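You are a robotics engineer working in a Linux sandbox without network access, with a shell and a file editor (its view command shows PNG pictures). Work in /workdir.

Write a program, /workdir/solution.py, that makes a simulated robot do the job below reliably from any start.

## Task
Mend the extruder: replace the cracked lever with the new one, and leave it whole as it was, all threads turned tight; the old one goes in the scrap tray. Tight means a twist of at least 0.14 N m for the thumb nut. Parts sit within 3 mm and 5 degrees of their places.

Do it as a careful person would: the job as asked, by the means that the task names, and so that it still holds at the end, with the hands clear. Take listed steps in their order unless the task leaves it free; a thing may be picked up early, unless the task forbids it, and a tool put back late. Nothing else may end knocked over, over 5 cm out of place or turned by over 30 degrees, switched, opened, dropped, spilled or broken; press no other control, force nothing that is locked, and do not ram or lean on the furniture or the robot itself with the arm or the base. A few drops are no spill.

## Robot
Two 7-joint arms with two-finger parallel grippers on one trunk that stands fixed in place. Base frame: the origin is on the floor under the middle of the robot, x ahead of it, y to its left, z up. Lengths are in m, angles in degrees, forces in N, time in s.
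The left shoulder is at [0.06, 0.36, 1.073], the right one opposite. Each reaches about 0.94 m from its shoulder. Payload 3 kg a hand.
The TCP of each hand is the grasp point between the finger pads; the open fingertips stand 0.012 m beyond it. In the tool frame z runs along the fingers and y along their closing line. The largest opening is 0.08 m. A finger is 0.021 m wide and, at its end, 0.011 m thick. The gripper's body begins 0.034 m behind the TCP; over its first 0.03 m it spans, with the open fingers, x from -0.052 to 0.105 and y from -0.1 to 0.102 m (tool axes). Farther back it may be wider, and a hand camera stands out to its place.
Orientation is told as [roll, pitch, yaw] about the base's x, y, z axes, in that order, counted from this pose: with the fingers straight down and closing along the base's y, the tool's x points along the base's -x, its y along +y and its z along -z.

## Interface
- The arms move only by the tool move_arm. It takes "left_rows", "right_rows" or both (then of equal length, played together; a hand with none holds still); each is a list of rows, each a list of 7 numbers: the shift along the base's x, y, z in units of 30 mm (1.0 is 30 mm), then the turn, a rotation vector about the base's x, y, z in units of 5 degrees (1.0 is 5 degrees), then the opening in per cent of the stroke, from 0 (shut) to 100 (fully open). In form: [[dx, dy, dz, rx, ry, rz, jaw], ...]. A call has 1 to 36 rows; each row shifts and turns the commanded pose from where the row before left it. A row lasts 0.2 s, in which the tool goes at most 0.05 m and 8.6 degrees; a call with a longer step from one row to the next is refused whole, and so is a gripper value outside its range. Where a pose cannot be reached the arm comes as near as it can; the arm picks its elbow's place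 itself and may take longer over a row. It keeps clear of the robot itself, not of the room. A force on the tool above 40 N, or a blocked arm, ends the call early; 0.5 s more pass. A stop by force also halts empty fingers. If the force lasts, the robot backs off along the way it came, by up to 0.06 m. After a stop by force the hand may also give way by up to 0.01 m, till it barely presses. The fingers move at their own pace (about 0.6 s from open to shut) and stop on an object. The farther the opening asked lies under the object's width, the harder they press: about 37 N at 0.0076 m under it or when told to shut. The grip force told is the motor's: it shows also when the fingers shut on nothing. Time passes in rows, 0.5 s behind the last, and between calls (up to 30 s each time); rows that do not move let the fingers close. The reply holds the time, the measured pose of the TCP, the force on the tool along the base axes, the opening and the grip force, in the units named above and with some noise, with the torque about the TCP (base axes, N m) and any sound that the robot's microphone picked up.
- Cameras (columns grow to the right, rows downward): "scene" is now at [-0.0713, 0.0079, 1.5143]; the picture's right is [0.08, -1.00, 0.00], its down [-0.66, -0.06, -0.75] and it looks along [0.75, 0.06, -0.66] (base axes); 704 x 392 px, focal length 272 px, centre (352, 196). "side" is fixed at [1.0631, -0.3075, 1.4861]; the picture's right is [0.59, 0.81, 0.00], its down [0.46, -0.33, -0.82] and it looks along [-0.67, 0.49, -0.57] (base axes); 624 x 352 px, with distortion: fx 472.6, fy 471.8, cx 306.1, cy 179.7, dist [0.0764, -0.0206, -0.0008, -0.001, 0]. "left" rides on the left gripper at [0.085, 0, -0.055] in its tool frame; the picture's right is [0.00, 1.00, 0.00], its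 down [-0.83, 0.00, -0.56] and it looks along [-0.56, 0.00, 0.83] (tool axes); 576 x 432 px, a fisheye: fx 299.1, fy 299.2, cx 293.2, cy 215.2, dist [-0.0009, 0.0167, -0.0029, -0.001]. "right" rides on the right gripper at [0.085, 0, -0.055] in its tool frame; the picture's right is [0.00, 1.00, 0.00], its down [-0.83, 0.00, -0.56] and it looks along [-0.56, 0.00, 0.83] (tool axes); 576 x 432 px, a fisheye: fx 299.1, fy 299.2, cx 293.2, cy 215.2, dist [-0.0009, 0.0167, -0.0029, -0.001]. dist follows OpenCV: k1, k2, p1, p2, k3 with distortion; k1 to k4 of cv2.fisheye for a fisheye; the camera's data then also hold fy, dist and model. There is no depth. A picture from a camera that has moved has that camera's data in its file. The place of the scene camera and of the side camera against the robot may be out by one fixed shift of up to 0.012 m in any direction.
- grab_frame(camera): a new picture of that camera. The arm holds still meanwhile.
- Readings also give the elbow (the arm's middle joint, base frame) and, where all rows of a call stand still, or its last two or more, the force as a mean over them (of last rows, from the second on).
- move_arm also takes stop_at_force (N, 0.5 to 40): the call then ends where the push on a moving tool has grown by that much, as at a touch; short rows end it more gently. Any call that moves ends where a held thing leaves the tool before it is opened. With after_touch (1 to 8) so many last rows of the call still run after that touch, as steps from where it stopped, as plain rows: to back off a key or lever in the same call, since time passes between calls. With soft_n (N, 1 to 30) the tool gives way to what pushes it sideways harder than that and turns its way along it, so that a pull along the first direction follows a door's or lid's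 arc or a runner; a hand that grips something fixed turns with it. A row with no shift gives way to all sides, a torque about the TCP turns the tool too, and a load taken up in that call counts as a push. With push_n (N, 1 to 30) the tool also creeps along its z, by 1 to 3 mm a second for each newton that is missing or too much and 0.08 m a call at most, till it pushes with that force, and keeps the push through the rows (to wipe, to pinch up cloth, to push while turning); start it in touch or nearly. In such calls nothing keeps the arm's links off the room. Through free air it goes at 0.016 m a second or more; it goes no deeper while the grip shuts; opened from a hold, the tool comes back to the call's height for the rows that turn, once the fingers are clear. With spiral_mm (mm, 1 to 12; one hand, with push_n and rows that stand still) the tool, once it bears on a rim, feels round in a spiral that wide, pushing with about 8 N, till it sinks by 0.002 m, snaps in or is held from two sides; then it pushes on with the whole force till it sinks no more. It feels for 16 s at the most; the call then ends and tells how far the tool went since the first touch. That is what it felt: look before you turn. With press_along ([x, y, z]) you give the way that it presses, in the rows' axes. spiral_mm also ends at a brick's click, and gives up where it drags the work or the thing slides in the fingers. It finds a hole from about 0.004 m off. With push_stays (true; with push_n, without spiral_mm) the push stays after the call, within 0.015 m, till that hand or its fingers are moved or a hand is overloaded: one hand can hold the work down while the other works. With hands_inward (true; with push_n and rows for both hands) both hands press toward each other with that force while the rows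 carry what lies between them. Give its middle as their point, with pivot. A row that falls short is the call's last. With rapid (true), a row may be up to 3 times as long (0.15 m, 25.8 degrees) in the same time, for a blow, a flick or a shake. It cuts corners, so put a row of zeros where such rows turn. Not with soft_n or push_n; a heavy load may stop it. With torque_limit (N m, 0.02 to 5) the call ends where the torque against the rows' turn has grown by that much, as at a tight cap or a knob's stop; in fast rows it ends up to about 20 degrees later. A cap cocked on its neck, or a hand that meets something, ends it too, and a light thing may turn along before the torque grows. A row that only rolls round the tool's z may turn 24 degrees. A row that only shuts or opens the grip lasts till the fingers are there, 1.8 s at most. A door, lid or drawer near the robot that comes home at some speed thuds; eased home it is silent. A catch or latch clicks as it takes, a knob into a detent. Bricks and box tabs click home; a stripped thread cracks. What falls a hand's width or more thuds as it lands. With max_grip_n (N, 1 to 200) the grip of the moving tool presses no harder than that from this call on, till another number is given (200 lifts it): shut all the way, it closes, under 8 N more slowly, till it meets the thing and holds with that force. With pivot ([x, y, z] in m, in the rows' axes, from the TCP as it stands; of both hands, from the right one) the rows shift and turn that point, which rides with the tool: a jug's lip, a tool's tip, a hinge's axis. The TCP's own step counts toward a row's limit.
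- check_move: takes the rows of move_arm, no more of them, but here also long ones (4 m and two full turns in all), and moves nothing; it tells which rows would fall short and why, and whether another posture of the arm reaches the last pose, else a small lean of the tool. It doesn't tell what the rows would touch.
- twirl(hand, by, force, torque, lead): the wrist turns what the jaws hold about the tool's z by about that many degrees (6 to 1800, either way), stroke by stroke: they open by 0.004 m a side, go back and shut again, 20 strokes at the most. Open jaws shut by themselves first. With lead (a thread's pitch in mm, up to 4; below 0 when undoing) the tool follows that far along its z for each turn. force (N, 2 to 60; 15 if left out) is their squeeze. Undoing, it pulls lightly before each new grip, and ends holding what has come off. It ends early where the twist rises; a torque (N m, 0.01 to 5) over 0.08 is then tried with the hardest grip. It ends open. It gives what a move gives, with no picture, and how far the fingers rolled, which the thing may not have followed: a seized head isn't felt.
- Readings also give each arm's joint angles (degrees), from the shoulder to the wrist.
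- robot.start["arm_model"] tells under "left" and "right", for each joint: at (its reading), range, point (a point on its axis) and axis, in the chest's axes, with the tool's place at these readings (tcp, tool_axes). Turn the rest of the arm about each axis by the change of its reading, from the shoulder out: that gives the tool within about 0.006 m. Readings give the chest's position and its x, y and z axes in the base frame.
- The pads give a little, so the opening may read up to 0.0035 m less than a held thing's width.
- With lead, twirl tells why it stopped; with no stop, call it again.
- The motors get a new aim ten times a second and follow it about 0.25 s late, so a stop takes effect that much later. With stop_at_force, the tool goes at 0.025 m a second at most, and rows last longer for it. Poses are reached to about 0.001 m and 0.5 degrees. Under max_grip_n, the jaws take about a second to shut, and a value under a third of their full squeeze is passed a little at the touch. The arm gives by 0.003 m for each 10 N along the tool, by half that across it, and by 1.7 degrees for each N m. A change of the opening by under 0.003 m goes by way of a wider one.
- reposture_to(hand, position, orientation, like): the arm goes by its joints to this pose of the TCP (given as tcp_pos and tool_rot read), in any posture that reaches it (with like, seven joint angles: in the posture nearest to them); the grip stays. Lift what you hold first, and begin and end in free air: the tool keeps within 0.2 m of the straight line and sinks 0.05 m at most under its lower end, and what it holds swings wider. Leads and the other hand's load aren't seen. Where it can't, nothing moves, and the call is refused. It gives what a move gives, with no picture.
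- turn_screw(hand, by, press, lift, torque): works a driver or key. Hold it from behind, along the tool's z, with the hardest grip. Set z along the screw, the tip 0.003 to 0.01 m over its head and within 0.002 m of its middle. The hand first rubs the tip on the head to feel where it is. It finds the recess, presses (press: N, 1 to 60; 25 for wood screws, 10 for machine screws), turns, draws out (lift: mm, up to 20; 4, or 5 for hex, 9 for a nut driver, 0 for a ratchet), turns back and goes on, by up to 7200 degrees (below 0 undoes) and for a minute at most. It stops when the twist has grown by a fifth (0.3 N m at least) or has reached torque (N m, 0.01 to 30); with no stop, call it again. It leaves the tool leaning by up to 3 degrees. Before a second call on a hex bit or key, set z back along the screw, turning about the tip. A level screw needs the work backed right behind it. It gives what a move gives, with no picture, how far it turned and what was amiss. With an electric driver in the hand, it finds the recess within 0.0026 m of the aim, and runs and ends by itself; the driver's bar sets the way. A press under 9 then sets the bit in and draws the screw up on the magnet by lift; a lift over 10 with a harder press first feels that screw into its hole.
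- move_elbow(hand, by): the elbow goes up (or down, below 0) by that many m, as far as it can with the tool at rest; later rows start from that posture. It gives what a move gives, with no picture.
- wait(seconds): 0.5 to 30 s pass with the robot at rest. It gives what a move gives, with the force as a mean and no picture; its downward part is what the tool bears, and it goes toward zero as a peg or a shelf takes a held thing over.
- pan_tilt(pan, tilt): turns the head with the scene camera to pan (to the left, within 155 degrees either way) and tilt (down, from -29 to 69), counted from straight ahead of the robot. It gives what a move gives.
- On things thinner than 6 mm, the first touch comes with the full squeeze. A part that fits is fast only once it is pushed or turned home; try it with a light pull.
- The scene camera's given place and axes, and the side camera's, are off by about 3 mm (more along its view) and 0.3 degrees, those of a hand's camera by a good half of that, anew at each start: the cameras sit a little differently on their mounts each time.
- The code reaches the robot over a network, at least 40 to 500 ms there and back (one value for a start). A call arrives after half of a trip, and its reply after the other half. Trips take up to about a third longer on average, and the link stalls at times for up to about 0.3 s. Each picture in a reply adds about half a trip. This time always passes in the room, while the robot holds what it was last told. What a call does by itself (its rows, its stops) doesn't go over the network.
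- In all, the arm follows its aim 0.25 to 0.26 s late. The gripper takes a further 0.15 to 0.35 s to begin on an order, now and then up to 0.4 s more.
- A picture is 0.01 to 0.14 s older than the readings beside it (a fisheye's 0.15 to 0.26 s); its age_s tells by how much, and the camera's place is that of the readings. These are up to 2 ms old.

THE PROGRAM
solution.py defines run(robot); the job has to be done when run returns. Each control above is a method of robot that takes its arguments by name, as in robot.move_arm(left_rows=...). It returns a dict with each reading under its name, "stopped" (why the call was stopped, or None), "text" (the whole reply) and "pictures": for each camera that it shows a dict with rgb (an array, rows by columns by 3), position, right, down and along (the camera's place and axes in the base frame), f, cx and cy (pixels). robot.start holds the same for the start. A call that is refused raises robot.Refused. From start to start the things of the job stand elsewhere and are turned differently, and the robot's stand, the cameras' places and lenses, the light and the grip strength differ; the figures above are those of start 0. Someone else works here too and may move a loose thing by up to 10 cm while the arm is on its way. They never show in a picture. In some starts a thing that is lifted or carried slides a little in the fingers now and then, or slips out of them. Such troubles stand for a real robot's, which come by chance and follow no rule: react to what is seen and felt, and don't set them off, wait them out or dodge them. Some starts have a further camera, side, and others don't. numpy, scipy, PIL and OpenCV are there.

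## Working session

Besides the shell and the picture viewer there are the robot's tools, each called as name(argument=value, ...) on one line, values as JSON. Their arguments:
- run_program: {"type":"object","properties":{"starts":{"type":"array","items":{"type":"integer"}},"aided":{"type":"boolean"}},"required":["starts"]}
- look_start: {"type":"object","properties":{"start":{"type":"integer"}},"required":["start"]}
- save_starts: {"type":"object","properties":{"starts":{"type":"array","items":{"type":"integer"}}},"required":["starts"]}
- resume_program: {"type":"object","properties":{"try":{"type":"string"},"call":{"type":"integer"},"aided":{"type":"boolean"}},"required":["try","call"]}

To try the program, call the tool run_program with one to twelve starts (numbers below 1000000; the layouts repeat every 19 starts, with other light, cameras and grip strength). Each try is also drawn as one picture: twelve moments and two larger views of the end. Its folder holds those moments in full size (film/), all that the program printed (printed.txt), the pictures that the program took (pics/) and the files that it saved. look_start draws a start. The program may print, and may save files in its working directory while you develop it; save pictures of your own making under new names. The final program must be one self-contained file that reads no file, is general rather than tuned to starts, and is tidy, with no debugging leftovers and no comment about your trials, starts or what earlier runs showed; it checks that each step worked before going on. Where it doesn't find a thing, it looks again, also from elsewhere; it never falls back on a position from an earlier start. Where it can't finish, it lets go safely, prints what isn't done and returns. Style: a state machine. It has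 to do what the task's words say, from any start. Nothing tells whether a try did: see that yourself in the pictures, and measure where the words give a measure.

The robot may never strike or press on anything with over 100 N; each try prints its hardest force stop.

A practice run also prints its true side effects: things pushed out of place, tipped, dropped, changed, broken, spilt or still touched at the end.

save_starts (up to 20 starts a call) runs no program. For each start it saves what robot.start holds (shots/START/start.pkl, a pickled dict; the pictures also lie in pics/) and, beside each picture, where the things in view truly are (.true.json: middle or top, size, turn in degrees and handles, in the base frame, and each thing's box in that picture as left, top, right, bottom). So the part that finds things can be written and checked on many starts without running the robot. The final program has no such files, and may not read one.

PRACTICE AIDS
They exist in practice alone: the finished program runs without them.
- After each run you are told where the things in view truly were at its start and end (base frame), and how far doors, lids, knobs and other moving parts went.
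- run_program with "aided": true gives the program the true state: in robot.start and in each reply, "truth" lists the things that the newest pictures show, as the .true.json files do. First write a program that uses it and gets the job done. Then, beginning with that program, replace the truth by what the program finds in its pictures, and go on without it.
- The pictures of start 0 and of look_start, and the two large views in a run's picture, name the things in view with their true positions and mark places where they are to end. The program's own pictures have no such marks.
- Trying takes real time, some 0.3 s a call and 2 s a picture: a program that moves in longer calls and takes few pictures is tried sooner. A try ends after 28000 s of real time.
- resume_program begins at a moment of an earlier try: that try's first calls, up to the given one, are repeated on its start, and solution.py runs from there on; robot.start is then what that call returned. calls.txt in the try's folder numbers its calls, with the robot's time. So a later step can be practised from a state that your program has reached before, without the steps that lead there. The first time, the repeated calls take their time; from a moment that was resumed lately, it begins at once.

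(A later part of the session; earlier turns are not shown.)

```bash
cd /workdir && wc -l src/*.py dev/*.py && cat src/00_head.py src/10_geometry.py src/20_shapes.py
```

```text
     8 src/00_head.py
    86 src/10_geometry.py
   149 src/20_shapes.py
   333 src/30_vision.py
   165 src/40_arm.py
   252 src/50_bench.py
   381 src/60_worker.py
   244 src/70_job.py
    66 dev/base.py
    56 dev/base2.py
    20 dev/chroma.py
    17 dev/col.py
    11 dev/e1.py
    22 dev/e2.py
    29 dev/e3.py
    31 dev/e4.py
    47 dev/e5.py
    60 dev/e6.py
    30 dev/e7.py
     8 dev/ed.py
    35 dev/geo.py
    71 dev/hooks.py
    16 dev/lay.py
    77 dev/lib.py
    37 dev/t1.py
     8 dev/t2.py
    26 dev/t3.py
     9 dev/t4.py
    14 dev/t5.py
     5 dev/t6.py
    10 dev/t7.py
    29 dev/t8.py
    15 dev/view.py
  2367 total
"""Mends the extruder: the cracked lever goes in the scrap tray and the new one takes its place.

The things are found by fitting their shapes to the hand cameras' pictures. A
state machine undoes the thumb nuts, lifts the cover, swaps the levers, refits
the cover and tightens the nuts. Each step is checked by sight or by feel; one
that did not work is taken up again from what is then seen.
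"""

import collections
import enum
import functools
import heapq
import itertools
import math

import cv2
import numpy as np
from scipy.spatial import ConvexHull
from scipy.spatial.transform import Rotation

MM = 0.001
UP = np.array([0.0, 0.0, 1.0])
FINGERS_DOWN = np.diag([-1.0, 1.0, -1.0, 1.0])


# ---------------------------------------------------------------------------
# Poses (4 x 4 matrices; lengths in m, angles in degrees)
# ---------------------------------------------------------------------------

def pose(shift=(0, 0, 0), turn=(0, 0, 0)):
    """The pose with this place and this rotation vector."""
    result = np.eye(4)
    result[:3, :3] = cv2.Rodrigues(np.radians(np.array(turn, float)))[0]
    result[:3, 3] = shift
    return result


def flat(x, y, z, yaw=0.0):
    return pose((x, y, z), (0, 0, yaw))


def inverse(frame):
    result = np.eye(4)
    result[:3, :3] = frame[:3, :3].T
    result[:3, 3] = -frame[:3, :3].T @ frame[:3, 3]
    return result


def apply(frame, points):
    return np.asarray(points, float) @ frame[:3, :3].T + frame[:3, 3]


def raised(frame, height):
    return flat(0, 0, height) @ frame


def unit(vectors):
    return vectors / np.maximum(np.linalg.norm(vectors, axis=-1, keepdims=True), 1e-12)


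def wrap(angle):
    return (angle + 180) % 360 - 180


def yaw_of(frame):
    return math.degrees(math.atan2(frame[1, 0], frame[0, 0]))


def lean_of(frame):
    return math.degrees(math.acos(np.clip(frame[2, 2], -1, 1)))


def turn_between(start, end):
    """The rotation vector, in base axes, that turns one pose into the other."""
    return Rotation.from_matrix(end[:3, :3] @ start[:3, :3].T).as_rotvec(degrees=True)


def apart(first, second):
    """The level distance between two poses."""
    return float(np.linalg.norm(first[:2, 3] - second[:2, 3]))


def angle_between(start, end):
    return float(np.linalg.norm(turn_between(start, end)))


def about(point, turn):
    """The motion that turns things about a point."""
    return flat(*point) @ pose(turn=turn) @ flat(*-np.asarray(point))


def ramp(value, low, high):
    return np.clip((value - low) / (high - low), 0, 1)


# ---------------------------------------------------------------------------
# Shapes: every thing is a few upright convex prisms (measures in mm)
# ---------------------------------------------------------------------------

def disc(x, y, radius, corners=24):
    angle = np.arange(corners) * 2 * np.pi / corners
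    return np.stack([x + radius * np.cos(angle), y + radius * np.sin(angle)], 1)


def box(x0, x1, y0, y1, radius=0.0):
    """Points whose hull is a rectangle with rounded corners."""
    return np.vstack([disc(x, y, radius, 16) for x in (x0 + radius, x1 - radius) for y in (y0 + radius, y1 - radius)])


class Solid:
    """One convex piece. Only pieces with a colour are fitted to pictures."""

    colour = None

    def __init__(self, corners):
        self.corners = np.array(corners, float) * MM
        planes = np.unique(ConvexHull(self.corners).equations.round(6), axis=0)
        self.normals, self.offsets = planes[:, :3], -planes[:, 3]

    def entry(self, eye, rays):
        """How far each ray goes before it enters the piece."""
        slope = rays @ self.normals.T
        slope[slope == 0] = 1e-12
        length = (self.offsets - self.normals @ eye) / slope
        near = np.where(slope < 0, length, 0).max(1)
        far = np.where(slope > 0, length, np.inf).min(1)
        return np.where(near < far, near, np.inf)

    def distance(self, points):
        """A lower bound of each point's distance, below zero inside."""
        return (points @ self.normals.T - self.offsets).max(1)


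class Prism(Solid):
    """An upright piece, with round holes that are given by middle and radius."""

    def __init__(self, outline, z0, z1, colour=None, holes=()):
        outline = np.array(outline, float)
        outline = outline[cv2.convexHull(outline.astype(np.float32), returnPoints=False)[:, 0]]
        super().__init__([(x, y, z) for x, y in outline for z in (z0, z1)])
        self.outline, self.z0, self.z1 = outline * MM, z0 * MM, z1 * MM
        self.colour, self.holes = colour, np.array(holes, float).reshape(-1, 3) * MM
        self.edges = self._sample_edges()

    def _sample_edges(self):
        """Points on the edges, each with the normals of its two faces."""
        samples, sides = [], np.roll(self.outline, -1, 0) - self.outline
        walls = unit(np.c_[sides[:, 1], -sides[:, 0], np.zeros(len(sides))])
        count = max(1, round((self.z1 - self.z0) / (2 * MM)))
        heights = self.z0 + (np.arange(count) + 0.5) / count * (self.z1 - self.z0)
        for index, (corner, side) in enumerate(zip(self.outline, sides)):
            count = max(1, round(np.linalg.norm(side) / (2 * MM)))
            for share in (np.arange(count) + 0.5) / count:
                x, y = corner + share * side
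                samples.append(((x, y, self.z1), UP, walls[index]))
                samples.append(((x, y, self.z0), -UP, walls[index]))
            samples += [((*corner, z), walls[index - 1], walls[index]) for z in heights]
        return np.array(samples).transpose(1, 0, 2)

    def shifted(self, x, y, z):
        return Prism(self.outline / MM + (x, y), self.z0 / MM + z, self.z1 / MM + z,
                     self.colour, self.holes / MM + (x, y, 0))

    def rims(self, z):
        """Points round the holes at this height, with the ways into the holes."""
        ring = np.c_[disc(0, 0, 1, 16), np.zeros(16)]
        points = [(x, y, z) + radius * ring for x, y, radius in self.holes]
        return np.reshape(points, (-1, 3)), np.tile(-ring, (len(self.holes), 1))


def corners_of(shape):
    return np.vstack([piece.corners for piece in shape])


def middle_of(shape):
    corners = corners_of(shape)
    return (corners.min(0) + corners.max(0)) / 2


def lying(shape, roll):
    """The place of a shape that rests on a level plane, rolled about its x, over the origin."""
    turned = pose(turn=(roll, 0, 0))
    corners = apply(turned, corners_of(shape))
    x, y, _ = apply(turned, middle_of(shape))
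    return flat(-x, -y, -corners[:, 2].min()) @ turned


# The extruder's origin lies on the bench, under the middle of the cover.
STUDS = ((-30, -16), (30, -16))
PIVOT = (-21, 15)
NUT_SEATS = [(*stud, 73) for stud in STUDS]
COVER_SEAT = (0, 0, 67)
LEVER_SEAT = (*PIVOT, 54)

FRAME = [
    Prism(box(-55, 55, -45, 45, 5), 0, 6),
    Prism(box(-30, 30, -26, 26), 6, 48),
    Prism(box(-40, 40, -28, 28, 6), 48.3, 54, "green"),
    Prism(box(-37, -10, -2.5, 5.5), 54, 64, "green"),
    Prism(box(-45, -37, -2.5, 5.5), 55, 63),
    Prism(disc(0, -4, 6), 54, 66),
    Prism(box(17, 26, -8, 8), 54, 65),
    Prism(disc(21.5, 23.5, 2, 8), 54, 66),
    Prism(disc(*PIVOT, 2.5, 8), 54, 66),
    *[Prism(disc(*stud, 5.8), 54, 67, "green") for stud in STUDS],
    *[Prism(disc(*stud, 2.3, 8), 67, 78) for stud in STUDS],
]
COVER = [
    Prism(box(-40, 40, -28, 28, 6), 0, 6, "green", [(0, -4, 7), *[(*stud, 3) for stud in STUDS]]),
    Prism(box(-17.8, 17.8, 8.2, 19.8), 6, 16.8, "green"),
]
NUT = [Prism(disc(0, 0, 9.85, 10), 0, 12, "grey", [(0, 0, 2.5)])]
TRAY = [Prism(box(-59.5, 59.5, -37.4, 37.4, 9.2), 4.4, 20.8, "red"), Prism(box(-50, 50, -28, 28), 0, 4)]
TRAY_HALF, TRAY_FLOOR = np.array([60, 37.5]) * MM, 4 * MM
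TRAY_WALLS = [Prism(box(*side), 0, 22) for side in (
    (-60, -56, -37, 37), (56, 60, -37, 37), (-60, 60, -37.5, -33.5), (-60, 60, 33.5, 37.5))]


def lever_shape(colour):
    """Hub with its bore, bar and idler bearing; the origin is on the bore's axis."""
    return [Prism(disc(0, 0, 7.3), 0, 12, colour, [(0, 0, 3.1)]),
            Prism([*disc(78, 0, 5.45), (4, 5.45), (4, -5.45)], 0, 12, colour),
            Prism(disc(21, -5.3, 6.3), 3, 9, "grey")]


OLD_LEVER, NEW_LEVER = lever_shape("yellow"), lever_shape("orange")
EXTRUDER = FRAME + [piece.shifted(*seat) for shape, seat in (
    (COVER, COVER_SEAT), (OLD_LEVER, LEVER_SEAT), (NUT, NUT_SEATS[0]), (NUT, NUT_SEATS[1])) for piece in shape]

# The hand, in the tool's axes: its body, its camera and the wrist.
HAND_BODY = [
    Solid([(side * x, y, z) for side in (1, -1) for x, y, z in (
        (33, -98, -34), (33, 98, -34), (44, -75, -42), (45, 0, -42),
        *[(x, y, z) for z in (-53, -120) for x, y in ((30, -107), (51, -78), (53, 10), (45, 75), (30, 104))])]),
    Prism(box(50, 106, -22, 22), -120, -36),
    Prism(disc(0, 0, 70, 8), -300, -100),
]


@functools.lru_cache(maxsize=None)
def finger_shape(gap_mm):
    profile = ((0, 12), (0, -9), (8, -34), (27, -34), (27, -22), (13.5, 12))
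    return [Solid([(x, side * (gap_mm / 2 + y), z) for x in (-10.5, 10.5) for y, z in profile]) for side in (1, -1)]
```

```bash
cd /workdir && cat src/30_vision.py src/40_arm.py
```

```text
# ---------------------------------------------------------------------------
# Pictures
# ---------------------------------------------------------------------------

class Picture:
    """One picture with its camera and the share of each colour at each pixel."""

    def __init__(self, data, arm=None):
        self.data, self.arm = data, arm
        self.rgb = data["rgb"].astype(np.float32)
        self.told = np.eye(4)
        self.told[:3] = np.c_[data["right"], data["down"], data["along"], data["position"]]
        self.told[:3, :3] = Rotation.from_matrix(self.told[:3, :3]).as_matrix()
        self.valid = np.ones(self.rgb.shape[:2], np.float32)
        if arm:
            self.tool, self.fingers = arm.tool, finger_shape(round(arm.gap / MM))
            self.valid = self._clear_of_hand()
        self.share = self._colours()

    @property
    def camera(self):
        return self.told @ self.arm.mount if self.arm else self.told

    def _clear_of_hand(self):
        rows, columns = np.indices(self.rgb.shape[:2])
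        across, down = columns - self.data["cx"], rows - self.data["cy"]
        in_lens = np.hypot(across, down) < 305
        above_body = rows < 410 - 0.00075 * across ** 2
        return (in_lens & above_body).astype(np.float32)

    def _colours(self):
        """Colours are told against that of the wooden bench."""
        level = np.log(cv2.GaussianBlur(self.rgb, (0, 0), 0.7) + 8)
        red, blue = level[..., 0] - level[..., 1], level[..., 2] - level[..., 1]
        wood = np.array([0.1, -0.27])
        if self.arm:
            wood += np.median(red[422:, 250:330]), np.median(blue[422:, 250:330])
        for width in (0.2, 0.14):
            near = (np.hypot(red - wood[0], blue - wood[1]) < width) & (level[..., 1] > 4.7) & (self.valid > 0)
            if near.mean() > 0.02:
                wood = np.array([np.median(red[near]), np.median(blue[near])])
        red, blue = (red - wood[0]).astype(np.float32), (blue - wood[1]).astype(np.float32)
        self.chroma = red, blue
        return {
            "green": ramp(-red, 0.2, 0.36) * ramp(-blue, -0.12, 0.02),
            "orange": ramp(red, 0.14, 0.24) * ramp(-blue, 0.03, 0.15) * ramp(-red, -0.75, -0.6),
            "yellow": ramp(-blue, 0.3, 0.48) * ramp(-np.abs(red), -0.24, -0.14),
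            "red": ramp(red, 0.3, 0.48) * ramp(blue, -0.1, 0.03),
            "grey": ramp(blue, 0.06, 0.16) * ramp(-np.abs(red + 0.08), -0.2, -0.12),
            "wood": ramp(-np.abs(red - 0.02), -0.18, -0.12) * ramp(-np.abs(blue + 0.06), -0.24, -0.18),
        }

    def pixels(self, rays):
        """Where rays, given in the camera's axes, fall in the picture."""
        data = self.data
        x, y, z = np.moveaxis(rays, -1, 0)
        k = data.get("dist")
        if data.get("model") == "fisheye":
            radius = np.hypot(x, y) + 1e-12
            angle = np.minimum(np.arctan2(radius, z), 1.4)
            square = angle * angle
            scale = angle * (1 + square * (k[0] + square * (k[1] + square * (k[2] + square * k[3])))) / radius
        else:
            scale = 1 / np.maximum(z, 1e-6)
        return np.stack([data["cx"] + data["f"] * x * scale, data["cy"] + data.get("fy", data["f"]) * y * scale], -1)

    def sample(self, layer, rays):
        """A layer of the picture along a two-dimensional array of rays."""
        spots = np.clip(self.pixels(rays), -9, 9999).astype(np.float32)
        return cv2.remap(layer, spots[..., 0], spots[..., 1], cv2.INTER_LINEAR)

    def first_hits(self, rays, scene):
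        """For rays in the camera's axes: the first piece that each meets, or None."""
        if self.arm:
            scene = scene + [(self.fingers, self.tool)]
        pieces, lengths = [None], [np.full(len(rays), 99.0)]
        for shape, place in scene:
            camera = inverse(place) @ self.camera
            local = rays @ camera[:3, :3].T
            pieces += shape
            lengths += [piece.entry(camera[:3, 3], local) for piece in shape]
        return pieces, np.argmin(lengths, 0)


# ---------------------------------------------------------------------------
# Fitting shapes to the edges in pictures
# ---------------------------------------------------------------------------

PIXEL = 1 / 299.0
EDGE_WEIGHT = 0.5
EDGE_BIAS = 0.15
Edges = collections.namedtuple("Edges", "points planes worth wanted")


def visible_edges(picture, shape, place, scene):
    """Outline and hole points of a shape that the picture should show.

    Yields the piece, whether they are a hole's, the points, their rays and the
    ways across the edge, out of the piece (both in the camera's axes).
    """
    view = inverse(picture.camera) @ place
    eye = inverse(view)[:3, 3]
    groups = []
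    for piece in shape:
        if piece.colour:
            points, first, second = piece.edges
            facing = [((eye - points) * face).sum(1) > 0 for face in (first, second)]
            on_end = facing[0] & (first[:, 2] != 0)
            shown = on_end if piece.colour == "grey" and on_end.any() else facing[0] != facing[1]
            outward = np.where(on_end[:, None], second, first + second)
            groups.append((piece, False, points[shown], np.cross(first, second)[shown], outward[shown]))
            if len(piece.holes) and on_end.any():
                points, inward = piece.rims(points[on_end][0, 2])
                groups.append((piece, True, points, np.cross(UP, inward), inward))
    for piece, is_hole, points, along, outward in groups:
        rays = unit(points - eye)
        across = unit(np.cross(along, rays))
        across *= np.sign((across * outward).sum(1, keepdims=True))
        rays, across = rays @ view[:3, :3].T, across @ view[:3, :3].T
        probes = rays + np.array([-2.5, -0.7, 0.7, 3.5])[:, None, None] * PIXEL * across
        pieces, hits = picture.first_hits(probes.reshape(-1, 3), scene)
        hits = hits.reshape(4, -1)
        alike = np.array([bool(other) and other.colour == piece.colour for other in pieces])[hits]
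        own = np.array([other is piece for other in pieces])[hits]
        if is_hole:
            keep = own.all(0)
        elif piece.colour == "grey":
            keep = own[:2].all(0)
        else:
            keep = own[1] & alike[0] & ~alike[2:].any(0)
        if keep.any():
            keep &= picture.sample(picture.valid, probes).min(0) > 0.99
        if keep.any():
            yield piece, is_hole, points[keep], rays[keep], across[keep]


def measure_edges(picture, shape, place, scene, reach):
    """Looks for each visible edge within `reach` pixels of where it should be.

    Gives the points that were found, for each the normal of the plane of sight
    in which it was seen and its worth, and the worth of all that were looked
    for. Small features are worth nearly as much as long outlines.
    """
    found, planes, worth, wanted = [np.zeros((0, 3))], [np.zeros((0, 3))], [], 0.0
    steps = np.arange(-2 * reach - 6, 2 * reach + 7) / 2
    middle = slice(6, -6)
    for piece, is_hole, points, rays, across in visible_edges(picture, shape, place, scene):
        line = rays[:, None] + steps[:, None] * PIXEL * across[:, None]
        colour = picture.sample(picture.rgb, line)
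        slope = np.linalg.norm(np.roll(colour, 1, 1) - np.roll(colour, -1, 1), axis=2)
        share = picture.sample(picture.share[piece.colour], line)
        light = colour.sum(2) + 30

        def inside(values):
            return (values[:, 1:-11] + values[:, 2:-10] + values[:, 3:-9]) / 3

        def outside(values):
            return (values[:, 9:-3] + values[:, 10:-2] + values[:, 11:-1]) / 3

        likely = inside(share) - outside(share)
        if is_hole or piece.colour == "grey":
            darker = ramp(1 - outside(light) / inside(light), 0.05, 0.3)
            likely = np.maximum(likely, darker * (1 if is_hole else inside(share)))
        peak = (slope[:, middle] >= slope[:, 5:-7]) & (slope[:, middle] > slope[:, 7:-5])
        score = peak * likely * np.sqrt(slope[:, middle]) / (1 + (steps[middle] / (reach + 1)) ** 2)
        best, row = score.argmax(1), np.arange(len(points))
        good = (likely[row, best] > 0.4) & (slope[row, best + 6] > 8) & peak[row, best]
        before, top, after = (slope[row, best + 6 + k] for k in (-1, 0, 1))
        shift = steps[best + 6] + 0.25 * (after - before) / np.maximum(2 * top - before - after, 1e-6)
        found.append(points[good])
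        planes.append(unit(across - (shift * PIXEL)[:, None] * rays)[good])
        worth += [1 / (len(points) + 15)] * good.sum()
        wanted += len(points) / (len(points) + 15)
    return Edges(np.vstack(found), np.vstack(planes), np.array(worth), wanted)


def misses(view, edges):
    """By how many pixels the points, seen under this view, miss their edges."""
    return (unit(apply(view, edges.points)) * edges.planes).sum(1) / PIXEL


def agreement(seen, errors):
    """From 0 to 1: how well the edges that were looked for are where they should be."""
    worth = np.concatenate([edges.worth for edges in seen])
    return float((worth / (1 + (errors / 1.3) ** 4)).sum() / max(sum(edges.wanted for edges in seen), 0.8))


def settle_values(residuals, values, softness):
    """Robust least squares; the values are scaled so that each has a prior of 0 +- 1."""
    for _ in range(5):
        base = residuals(values)
        slopes = np.array([(residuals(values + 1e-4 * step) - base) / 1e-4 for step in np.eye(len(values))])
        weighted = slopes * (EDGE_WEIGHT / (1 + (base / softness) ** 2))
        values = values - np.linalg.solve(weighted @ slopes.T + np.eye(len(values)), weighted @ base + values)
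    return values


def fit(pictures, shape, guess, scene, spread, axes=None, reaches=(8, 4, 2, 2)):
    """Moves a shape onto its edges in the pictures.

    `spread` tells how far off the guess may be: three shifts in mm and three
    turns in degrees, along and about `axes`. Gives the place and the share of
    its edges that were found there.
    """
    if axes is None:
        axes = flat(*apply(guess, middle_of(shape)))
    scale = np.array(spread, float) * ([MM] * 3 + [1] * 3)
    local, cameras = inverse(axes) @ guess, [inverse(picture.camera) for picture in pictures]

    def place_for(values):
        return axes @ pose(*(values[:6] * scale).reshape(2, 3)) @ local

    def residuals(values):
        place = place_for(values)
        errors = [misses(camera @ place, edges) for camera, edges in zip(cameras, seen)]
        return np.concatenate(errors) + values[6] * EDGE_BIAS

    values = np.zeros(7)
    for reach in reaches:
        place = place_for(values)
        seen = [measure_edges(picture, shape, place, scene + [(shape, place)], reach) for picture in pictures]
        values = settle_values(residuals, values, max(0.5, reach / 4))
    return place_for(values), agreement(seen, residuals(values))


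def calibrate(arm, pictures, shape, guess, spread):
    """Finds how the arm's camera sits on its mount from several views of a level shape.

    `spread` is that of the shape's guessed place, in mm. Gives its place and
    the share of its edges that were found there.
    """
    def mount_and_place(values):
        mount = pose(values[:3] * 2 * MM, values[3:6] * 0.3)
        return mount, guess @ flat(*values[6:9] * spread * MM, values[9] * spread * 0.6)

    def residuals(values):
        mount, place = mount_and_place(values)
        errors = [misses(inverse(picture.told @ mount) @ place, edges) for picture, edges in zip(pictures, seen)]
        return np.concatenate(errors) + values[10] * EDGE_BIAS

    values = np.zeros(11)
    arm.mount, place = mount_and_place(values)
    for reach in (12, 8, 4, 2, 2):
        seen = [measure_edges(picture, shape, place, [(shape, place)], reach) for picture in pictures]
        values = settle_values(residuals, values, max(0.5, reach / 4))
        arm.mount, place = mount_and_place(values)
    return place, agreement(seen, residuals(values))


# ---------------------------------------------------------------------------
# Finding things that lie anywhere
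# ---------------------------------------------------------------------------

class Sheet:
    """A level square of cells onto which pictures and shapes are thrown."""

    def __init__(self, middle, half, cell):
        self.cell, self.count = cell, 2 * round(half / cell) + 1
        self.corner = np.array(middle, float) - np.array([1, 1, 0]) * (self.count // 2) * cell

    def point(self, column, row):
        return self.corner + np.stack([column, row, np.zeros_like(row)], -1) * self.cell

    def cells(self, points):
        return (np.asarray(points)[..., :2] - self.corner[:2]) / self.cell

    def throw(self, picture, layer):
        rows, columns = np.indices((self.count, self.count))
        return picture.sample(layer * picture.valid, apply(inverse(picture.camera), self.point(columns, rows)))

    def sketch(self, eye, scene, colour=None):
        """Where the things show this colour (or show at all) when seen from the eye."""
        canvas = np.zeros((self.count, self.count), np.uint8)
        pieces = [(apply(place, piece.corners), piece) for shape, place in scene for piece in shape]
        for corners, piece in sorted(pieces, key=lambda entry: entry[0][:, 2].max()):
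            stretch = (eye[2] - self.corner[2]) / np.maximum(eye[2] - corners[:, 2:], 0.005)
            outline = np.round(self.cells(eye + (corners - eye) * stretch) * 8).astype(np.int32)
            cv2.fillConvexPoly(canvas, cv2.convexHull(outline), int(colour in (None, piece.colour)), shift=3)
        return canvas.astype(np.float32)

    def hidden(self, picture, scene):
        """The cells that known things or the fingers hide in this picture."""
        if picture.arm:
            scene = scene + [(picture.fingers, picture.tool)]
        return cv2.dilate(self.sketch(picture.camera[:3, 3], scene), np.ones((3, 3)))


def patches(picture, colour, sheet, area, scene, factor):
    """The middles of the patches of a colour whose area is within a factor of this one, the likeliest first."""
    seen = sheet.throw(picture, picture.share[colour]) * (1 - sheet.hidden(picture, scene))
    mask = cv2.morphologyEx((seen > 0.5).astype(np.uint8), cv2.MORPH_OPEN, np.ones((3, 3)))
    mask = cv2.morphologyEx(mask, cv2.MORPH_CLOSE, np.ones((3, 3)))
    _, _, stats, middles = cv2.connectedComponentsWithStats(mask)
    misfit = np.abs(np.log(stats[1:, cv2.CC_STAT_AREA] * sheet.cell ** 2 / area))
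    return [sheet.point(*middles[1 + index]) for index in np.argsort(misfit) if misfit[index] < math.log(factor)]


def likely_places(picture, colour, shape, posture, patch, floor, yaws, scene, count):
    """The places on the floor near a patch at which a shape in this posture best matches the colour."""
    radius = np.abs(apply(posture, corners_of([piece for piece in shape if piece.colour]))[:, :2]).max()
    inner, outer = (Sheet(patch, radius * share + 0.012, 0.001) for share in (1.4, 2.1))
    shown = outer.throw(picture, np.ones_like(picture.valid)) * (1 - outer.hidden(picture, scene))
    evidence = (2 * outer.throw(picture, picture.share[colour]) - 1) * shown
    found = []
    for yaw in yaws:
        place = flat(patch[0], patch[1], floor, yaw)
        drawn = inner.sketch(picture.camera[:3, 3], [(shape, place @ posture)], colour)
        scores = cv2.matchTemplate(evidence, drawn - 0.5 * (cv2.dilate(drawn, np.ones((7, 7))) - drawn), cv2.TM_CCORR)
        _, score, _, cell = cv2.minMaxLoc(scores)
        shift = (np.array(cell) - (outer.count - inner.count) / 2) * outer.cell
        found.append((score, flat(*shift, 0) @ place))
    best = []
    for _, place in sorted(found, key=lambda entry: -entry[0]):
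        if len(best) < count and all(abs(wrap(yaw_of(place) - yaw_of(other))) > 15 for other in best):
            best.append(place)
    return [place @ posture for place in best]


def extruder_in(picture):
    """The likeliest place of the closed extruder in a picture and its quality, on a bench of unknown height."""
    found = [(None, 0.0)]
    eye = picture.camera[:3, 3]
    for depth in np.geomspace(0.17, 0.5, 10):
        sheet = Sheet(eye - depth * UP, 1.8 * depth, 0.003)
        for patch in patches(picture, "green", sheet, 4700e-6, [], 1.3)[:2]:
            for guess in likely_places(picture, "green", EXTRUDER, np.eye(4), patch, patch[2] - 0.07,
                                       range(0, 360, 10), [], 1):
                for half_turn in (0, 180):
                    found.append(fit([picture], EXTRUDER, guess @ flat(0, 0, 0, half_turn), [],
                                     (20, 20, 20, 0, 0, 8), reaches=(4, 3, 2)))
    return max(found, key=lambda entry: entry[1])



# ---------------------------------------------------------------------------
# Arms
# ---------------------------------------------------------------------------

STROKE = 0.08
ROW_SHIFT, ROW_TURN, MOST_ROWS = 0.03, 5.0, 36
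STEEPEST_TURN, STEEPEST_ROLL = 8.2, 23.5
WRIST_MIDDLE, WRIST_SPAN = -57.0, 147.0
WRIST_BEHIND, WRIST_ASIDE, WRIST_REACH = 0.207, 0.088, 0.705


class Setback(Exception):
    """A step did not work out."""


def lean_and_yaw(tool):
    """Splits a tool's orientation into a yaw with the fingers down and the lean that follows it."""
    axis = np.cross(-UP, tool[:3, 2])
    lean = unit(axis) * math.degrees(math.atan2(np.linalg.norm(axis), -tool[2, 2]))
    return lean, yaw_of(pose(turn=-lean) @ tool @ FINGERS_DOWN)


class Arm:
    """One arm with its gripper and its camera."""

    def __init__(self, robot, side):
        self.robot, self.side, self.reply = robot, side, robot.start
        self.sense = 1 if side == "left" else -1
        model = robot.start["arm_model"][side]
        self.shoulder = np.dot(model["point"][1], robot.start["chest axes"]) + robot.start["chest position"]
        self.wrist_range = model["range"][6]
        self.opening = STROKE
        self.mount, self.calibrated = np.eye(4), False

    def reading(self, name):
        return np.array(self.reply[f"{self.side}_{name}"], float)

    @property
    def tool(self):
        turn = Rotation.from_euler("xyz", self.reading("tool_rot"), degrees=True).as_rotvec(degrees=True)
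        return pose(self.reading("tcp_pos"), turn) @ FINGERS_DOWN

    @property
    def gap(self):
        return float(self.reading("finger_gap"))

    @property
    def wrist(self):
        return float(self.reading("joint angles")[6])

    def posture(self, tools):
        """For tool poses: the last joint's angle with the elbow up, and how far the arm is stretched."""
        along, ahead = tools[..., :3, 2], -tools[..., :3, 0]
        flange = tools[..., :3, 3] - WRIST_BEHIND * along - self.shoulder
        forearm = unit(flange * (1, 1, 0)) - 0.3 * UP
        radial = unit(forearm - (forearm * along).sum(-1, keepdims=True) * along)
        angle = np.degrees(np.arctan2((np.cross(ahead, radial) * along).sum(-1), (radial * ahead).sum(-1)))
        wrist = WRIST_MIDDLE + wrap(self.sense * angle - WRIST_MIDDLE)
        return wrist, np.linalg.norm(flange - WRIST_ASIDE * radial, axis=-1)

    def strain(self, tools):
        """How awkward tool poses are for this arm; infinite where it can't take them."""
        wrist, reach = self.posture(tools)
        wound = np.abs(wrist - WRIST_MIDDLE)
        cost = 0.5 * ramp(reach, 0.55, WRIST_REACH) + 2 * ramp(reach, 0.68, WRIST_REACH)
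        cost = cost + 0.2 * wound / WRIST_SPAN + 2 * ramp(wound, WRIST_SPAN - 25, WRIST_SPAN)
        return np.where((reach < WRIST_REACH) & (wound < WRIST_SPAN) & (tools[..., 2, 2] < -0.6), cost, np.inf)

    def within_reach(self, tool):
        """The tool pose, drawn towards the shoulder if the arm is too short for it."""
        excess = max(0, self.posture(tool)[1] - WRIST_REACH)
        return flat(*1.1 * excess * unit((self.shoulder - tool[:3, 3]) * (1, 1, 0))) @ tool

    def room(self, way):
        """How far the wrist can turn anticlockwise (way 1) or clockwise (way -1), seen from above."""
        low, high = self.wrist_range
        return high - 16 - self.wrist if way * self.sense > 0 else self.wrist - low - 20

    def play(self, poses, **options):
        """Moves by the steps from each pose to the next. True if something stopped the arm."""
        jaw = 100 * self.opening / STROKE
        rows = [np.r_[(end - start)[:3, 3] / ROW_SHIFT, turn_between(start, end) / ROW_TURN, jaw].tolist()
                for start, end in zip(poses, poses[1:])]
        for first in range(0, len(rows), MOST_ROWS):
            self.reply = self.robot.move_arm(**{f"{self.side}_rows": rows[first:first + MOST_ROWS]}, **options)
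            if self.reply["stopped"]:
                return True
        return False

    def path_to(self, target, step):
        """A straight path that turns the way for which the wrist has room."""
        start = self.tool
        (lean, yaw), (end_lean, end_yaw) = lean_and_yaw(start), lean_and_yaw(target)
        wrist, end_wrist = self.posture(start)[0], self.posture(target)[0]
        swing = wrap(end_yaw - yaw)
        if abs(wrap(end_wrist - wrist)) > 20:
            unwinding = self.sense * (end_wrist - self.wrist)
            swing = unwinding + wrap(swing - unwinding)
        shift = (target - start)[:3, 3]
        turn = abs(swing) + np.linalg.norm(end_lean - lean)
        count = max(1, math.ceil(np.linalg.norm(shift) / step), math.ceil(turn / STEEPEST_TURN))
        return [pose(start[:3, 3] + share * shift, lean + share * (end_lean - lean))
                @ flat(0, 0, 0, yaw + share * swing) @ FINGERS_DOWN for share in np.linspace(0, 1, count + 1)]

    def go(self, target, step=0.04, **options):
        """Goes to a pose through free air."""
        for _ in range(2):
            if self.play(self.path_to(target, step), **options):
                raise Setback(self.reply["stopped"])
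            if np.linalg.norm((self.tool - target)[:3, 3]) < 5 * MM and angle_between(self.tool, target) < 2:
                return
        raise Setback(f"the {self.side} arm did not arrive")

    def shift(self, vector, step=0.01, rest=0, **options):
        """Shifts the tool and stands still for `rest` rows. True if something stopped it."""
        count = max(1, math.ceil(np.linalg.norm(vector) / step))
        shares = np.r_[np.linspace(0, 1, count + 1), np.ones(rest)]
        return self.play([flat(*share * np.asarray(vector)) for share in shares], **options)

    def roll(self, angle, step=STEEPEST_ROLL, axis=None, rest=0, **options):
        """Turns about the upright through the TCP or another point. True if something stopped it."""
        start = self.tool
        axis = start[:3, 3] if axis is None else axis
        shares = np.r_[np.linspace(0, 1, max(1, math.ceil(abs(angle) / step)) + 1), np.ones(rest)]
        return self.play([about(axis, share * angle * UP) @ start for share in shares], **options)

    def align(self, point, over, within):
        """Brings a point that rides with the tool right over a point of the room."""
        for _ in range(4):
            error = (over - apply(self.tool, point)) * (1, 1, 0)
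            if np.linalg.norm(error) < within:
                return
            self.shift(error, rest=1)

    def set_fingers(self, opening, squeeze=200):
        self.opening = opening
        self.shift(np.zeros(3), max_grip_n=squeeze)

    def pull(self, height):
        """Rises a little and tells how hard something holds the tool back."""
        self.shift(height * UP, rest=3)
        return -float(self.reading("mean force")[2])

    def twist(self, count):
        """The mean torque against a clockwise turn."""
        readings = [self.reading("torque")[2]]
        for _ in range(count - 1):
            self.reply = self.robot.wait(seconds=0.5)
            readings.append(self.reading("torque")[2])
        return float(np.mean(readings))

    def look(self):
        self.reply = self.robot.wait(seconds=0.5)
        return Picture(self.robot.grab_frame(camera=self.side)["pictures"][self.side], self)

    def raise_elbow(self):
        """Frees the wrist's range again if the elbow has sunk to the side."""
        if abs(wrap(self.wrist - self.posture(self.tool)[0])) > 16:
            self.reply = self.robot.move_elbow(hand=self.side, by=0.1)

    def park(self):
        self.raise_elbow()
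        self.go(flat(*self.shoulder + (0.33, 0.04 * self.sense, 0.18)) @ FINGERS_DOWN)
```

```bash
cd /workdir && cat src/50_bench.py
```

```text
# ---------------------------------------------------------------------------
# What is known of the bench
# ---------------------------------------------------------------------------

# A handle is a place to grip, in the part's axes and in mm: its middle, the closing
# line, the width along it, and how far below the middle the fingertips may go.
Handle = collections.namedtuple("Handle", "point across width depth cost")
X, Y = np.eye(3)[:2]

NUT_HANDLES = [Handle((0, 0, 6), (math.sin(turn), math.cos(turn), 0), 19.5, 4, 0) for turn in np.arange(5) * np.pi / 5]
COVER_HANDLES = [Handle((0, 14, 11.4), Y, 11.6, 3.4, 0), Handle((0, 14, 11.4), X, 35.6, 3.4, 4)]
LEVER_HANDLES = [Handle((along, 0, 6), across, width, 5, cost)
                 for along, cost in ((72.5, 0), (78, 0.6), (60, 0.3), (49, 0.3), (39, 0.3))
                 for across, width in ((Y, 10.9), (UP, 12))]
LEVER_HANDLES += [Handle((21, -3.1, 6), Y, 17, 5, 2), Handle((0, 0, 6), Y, 14.6, 5, 3)]


class Part:
    """A loose thing: it rests somewhere, sits in its seat or is in a hand."""

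    def __init__(self, name, shape, colour, area, handles=(), rolls=(0,), period=360, key=(0, 0, 0), entry=0):
        self.name, self.shape, self.colour, self.area = name, shape, colour, area * MM ** 2
        self.handles, self.rolls, self.period = handles, rolls, period
        self.key, self.entry = np.array(key) * MM, entry * MM
        self.middle = middle_of(shape)
        self.radius = np.linalg.norm((corners_of(shape) - self.middle)[:, :2], axis=1).max()
        self.rest = self.seat = self.arm = self.held = self.width = None
        self.lost, self.turned, self.tight = True, 0.0, False

    @property
    def place(self):
        return self.arm.tool @ self.held if self.arm else self.rest

    @property
    def centre(self):
        return apply(self.place, self.middle)

    def lies_at(self, place, seat=None):
        self.rest, self.seat, self.arm, self.lost = place, seat, None, False


class Bench:
    """The extruder, the loose things and the bare wood between them."""

    def __init__(self, extruder):
        self.nuts = [Part("thumb nut", NUT, "grey", 340, NUT_HANDLES, period=36, entry=5.5) for _ in STUDS]
        self.cover = Part("cover", COVER, "green", 4900, COVER_HANDLES, key=(0, STUDS[0][1], 0), entry=11.5)
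        self.old_lever, self.new_lever = (
            Part(name, shape, shape[0].colour, 1200, LEVER_HANDLES, rolls=(0, 180, -90), entry=13)
            for name, shape in (("cracked lever", OLD_LEVER), ("new lever", NEW_LEVER)))
        self.tray = Part("scrap tray", TRAY, "red", 10000, period=180)
        self.parts = [*self.nuts, self.cover, self.old_lever, self.new_lever, self.tray]
        for part, seat in zip(self.parts, (*NUT_SEATS, COVER_SEAT, LEVER_SEAT)):
            part.seat = seat
        self.put_extruder(extruder)
        self.map = Sheet(extruder[:3, 3], 0.3, 0.004)
        self.seen, self.bare = np.zeros((2, self.map.count, self.map.count))

    def put_extruder(self, place):
        self.extruder, self.level = place, place[2, 3]
        for part in self.parts:
            if part.seat:
                part.lies_at(self.seat_place(part.seat), part.seat)

    def seat_place(self, seat):
        return self.extruder @ flat(*np.array(seat) * MM)

    def in_seat(self, seat):
        return next((part for part in self.parts if part.seat == seat), None)

    def scene(self, *without):
        return [(FRAME, self.extruder)] + [(TRAY_WALLS if part is self.tray else part.shape, part.place)
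                                           for part in self.parts if not part.lost and part not in without]

    def solid_points(self, *without):
        """Points on the edges of all that a hand could run into."""
        return np.vstack([apply(place, piece.edges[0]) for shape, place in self.scene(*without) for piece in shape])

    def floor_at(self, point):
        in_tray = not self.tray.lost and (np.abs(apply(inverse(self.tray.place), point)[:2]) < TRAY_HALF).all()
        return self.level + TRAY_FLOOR * in_tray

    def candidates(self, part, picture):
        """The places at which a picture may show a part, with their qualities."""
        scene, found = self.scene(part), []
        sheet = Sheet((*picture.camera[:2, 3], self.level + 1.5 * part.middle[2]), 0.4, 0.002)
        yaws = np.linspace(0, part.period, max(4, part.period // 10), endpoint=False)
        for patch, roll in itertools.product(patches(picture, part.colour, sheet, part.area, scene, 3)[:5], part.rolls):
            floor = self.level if part is self.tray else self.floor_at(patch)
            for guess in likely_places(picture, part.colour, part.shape, lying(part.shape, roll), patch, floor, yaws, scene, 2):
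                found.append(fit([picture], part.shape, guess, scene, (5, 5, 0.3, 0, 0, 8), reaches=(5, 3, 2)))
        return sorted(found, key=lambda entry: -entry[1])

    def note_wood(self, picture):
        rows, columns = np.indices(self.seen.shape)
        steep = unit(picture.camera[:3, 3] - self.map.point(columns, rows))[..., 2] > 0.5
        shown = steep * (1 - self.map.hidden(picture, self.scene()))
        self.seen += shown * self.map.throw(picture, np.ones_like(picture.valid))
        self.bare += shown * self.map.throw(picture, picture.share["wood"])

    def rule_out(self, point):
        cv2.circle(self.bare, np.round(self.map.cells(point)).astype(int).tolist(), 6, 0, -1)

    def free_places(self, part, arms):
        """Places on bare wood where these arms may set a part down upright, with their costs."""
        taken = cv2.blur((self.bare < 0.7 * np.maximum(self.seen, 0.5)).astype(np.float32), (3, 3)) > 0.45
        taken[[0, -1]] = taken[:, [0, -1]] = True
        for shape, place in self.scene(part):
            outline = self.map.cells(apply(place, corners_of(shape)))
            taken |= cv2.fillConvexPoly(np.zeros_like(self.seen), cv2.convexHull(outline.round().astype(np.int32)), 1) > 0
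        room = cv2.distanceTransform((~taken).astype(np.uint8), cv2.DIST_L2, 5) * self.map.cell - part.radius
        rows, columns = np.indices(room.shape)[:, ::4, ::4].reshape(2, -1)
        spots, room = self.map.point(columns, rows), room[rows, columns]
        away = np.linalg.norm((spots - self.extruder[:3, 3])[:, :2], axis=1)
        stretch = np.min([np.linalg.norm((spots - arm.shoulder)[:, :2], axis=1) for arm in arms], 0)
        costs = 10 * away + 4 * ramp(-room, -0.045, -0.008) + 5 * ramp(stretch, 0.7, 0.86)
        best = [index for index in np.argsort(costs) if room[index] > 0.008 and away[index] > 0.1]
        posture = lying(part.shape, 0)
        return [(costs[index], flat(*spots[index, :2], self.level, yaw) @ posture)
                for index in best[:40] for yaw in range(0, 360, 30)]

    def places_in_tray(self):
        """Places for the cracked lever on the tray's floor, with their costs."""
        lever = self.old_lever
        roll = min(lever.rolls, key=lambda roll: -(lever.place[2, :3] @ pose(turn=(roll, 0, 0))[2, :3]))
        posture = lying(lever.shape[1:2], roll)
        posture[:3, 3] += 3.7 * MM * posture[:3, 0]
        return [(abs(turn) / 15, self.tray.place @ flat(0, aside * MM, TRAY_FLOOR, turn) @ half_turn @ posture)
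                for half_turn in (np.eye(4), flat(0, 0, 0, 180))
                for turn, aside in ((0, 0), (-12, 7), (-12, -7), (12, 7), (12, -7), (-24, 10), (-24, -10), (24, 10), (24, -10))]

    def in_tray(self, part):
        if part.arm or part.lost or self.tray.lost:
            return False
        corners = apply(inverse(self.tray.place) @ part.place, corners_of(part.shape))
        return bool((np.abs(corners[:, :2]) < TRAY_HALF).all())


# ---------------------------------------------------------------------------
# Choosing an arm, a grip and a place
# ---------------------------------------------------------------------------

HOVER, TRAVEL_HEIGHT = 0.028, 0.125
FINGERTIP = np.array([(x, y, 12) for x in (-10.5, 10.5) for y in (-1, 1)]) * MM

RELEASE = 6 * MM

# The hand may pitch about its closing line. Closing may also roll a lever a little or swing it round.
PITCHES = (0, 15, -15, 28, -28, 38)
ASKEW = ((0, 0), (10, 0), (-10, 0), (0, 15), (0, -15), (0, 30), (0, -30))

# `tool` is the tool's pose in the part's axes as it closes, `held` the part's in the tool's once it has.
Grip = collections.namedtuple("Grip", "cost tool held width opening")
Move = collections.namedtuple("Move", "arm grip place")


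def grips_of(part, up):
    """All the ways to take a part in whose axes this way is up."""
    grips, up = [], unit(np.array(up))
    for handle, side in itertools.product(part.handles, (1, -1)):
        across, point = side * np.array(handle.across), np.array(handle.point) * MM
        if abs(across @ up) > 0.4:
            continue
        along = unit(across * (across @ up) - up)
        square = np.eye(4)
        square[:3] = np.c_[np.cross(across, along), across, along, point]
        for pitch, (skew, swing) in itertools.product(PITCHES, ASKEW if part.handles is LEVER_HANDLES else ASKEW[:1]):
            pitched = square @ pose(turn=(0, pitch, 0))
            closing = about(point, skew * square[:3, 0] + swing * up) @ pitched
            opening = handle.width + 11 + abs(skew) / 3 + abs(swing) / 2
            rise = up @ closing[:3, :3]
            lowest = (FINGERTIP * (1, opening / 2 + 13.5, 1) @ rise).min()
            backed = flat(0, 0, (lowest + handle.depth * MM) / -rise[2])
            camera_at_tail = part.handles is LEVER_HANDLES and square[0, 0] > 0
            cost = handle.cost + 0.8 * (abs(pitch) / 15) ** 1.5 + abs(skew) / 2 + abs(swing) / 10 + 0.5 * camera_at_tail
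            grips.append(Grip(cost, closing @ backed, inverse(pitched @ backed), handle.width * MM, opening * MM))
    return grips


class Planner:
    """Plans the moves of one part on the bench as it is now."""

    def __init__(self, bench, part, arms):
        """`arms` tells what it costs to use each arm."""
        self.bench, self.part, self.arms = bench, part, arms
        self.solid = bench.solid_points(part)

    def is_clear(self, shape, place, margin, lowest):
        points = apply(inverse(place), self.solid)
        return (apply(place, corners_of(shape))[:, 2].min() > self.bench.level + lowest
                and all(piece.distance(points).min() > margin for piece in shape))

    def hand_is_clear(self, tool, opening):
        return (self.is_clear(HAND_BODY, tool, 4 * MM, 6 * MM)
                and self.is_clear(finger_shape(round(opening / MM)), tool, 0.5 * MM, -3 * MM))

    def can_take(self, place, grip):
        swung = place @ grip.tool @ grip.held
        return self.hand_is_clear(place @ grip.tool, grip.opening) and (
            np.allclose(swung, place) or self.is_clear(self.part.shape, swung, 3 * MM, -np.inf))

    def strain(self, arm, tools):
        """The strain at tool poses or above them, at the height of travel."""
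        above = tools.copy()
        above[..., 2, 3] = np.maximum(above[..., 2, 3], self.bench.level + TRAVEL_HEIGHT)
        return arm.strain(above)

    def holds(self, start):
        """The arms and grips that could take the part at the start, with their costs; None is where it is now."""
        part = self.part
        if start is None and part.arm:
            return [(0, part.arm, Grip(0, None, part.held, part.width, None))]
        start = part.place if start is None else start
        grips, holds = grips_of(part, tuple(start[2, :3].round(2))), []
        for arm, cost in self.arms.items() if grips else ():
            strains = self.strain(arm, start @ np.array([grip.tool for grip in grips]))
            holds += [(cost + grip.cost + strain, arm, grip) for grip, strain in zip(grips, strains) if strain < np.inf]
        return sorted(holds, key=lambda hold: hold[0])

    def moves(self, goals, start=None, most_lean=50):
        """The moves to any of the goals with their costs, the cheapest first."""
        places, extras = np.array([place for _, place in goals]), np.array([cost for cost, _ in goals])
        taken_at, waiting, order = self.part.place if start is None else start, [], itertools.count()
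        for cost, arm, grip in self.holds(start) + [(np.inf, None, None)] if goals else ():
            while waiting and waiting[0][0] <= cost + extras.min():
                total, _, move = heapq.heappop(waiting)
                if self.hand_is_clear(move.place @ inverse(move.grip.held), move.grip.width + RELEASE):
                    yield total, move
            if arm and (grip.tool is None or self.can_take(taken_at, grip)):
                tools = places @ inverse(grip.held)
                totals = cost + extras + self.strain(arm, tools)
                for index in np.nonzero((totals < np.inf) & (-tools[:, 2, 2] > math.cos(math.radians(most_lean))))[0]:
                    heapq.heappush(waiting, (totals[index], next(order), Move(arm, grip, places[index])))

    def direct(self, goals, start=None, most_lean=50):
        return next(self.moves(goals, start, most_lean), (np.inf, None))

    def stopover(self, goals, most_lean=50):
        """The best move to a free place from which the part can go on to a goal, with the cost of both."""
        best, tried = (np.inf, None), set()
        arms = [self.part.arm] if self.part.arm else self.arms
        for total, move in self.moves(self.bench.free_places(self.part, arms)):
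            if total >= best[0] or len(tried) >= (40 if best[1] else 200):
                break
            if move.place.tobytes() not in tried:
                tried.add(move.place.tobytes())
                total += self.direct(goals, move.place, most_lean)[0]
                best = min(best, (total, move), key=lambda entry: entry[0])
        return best
```

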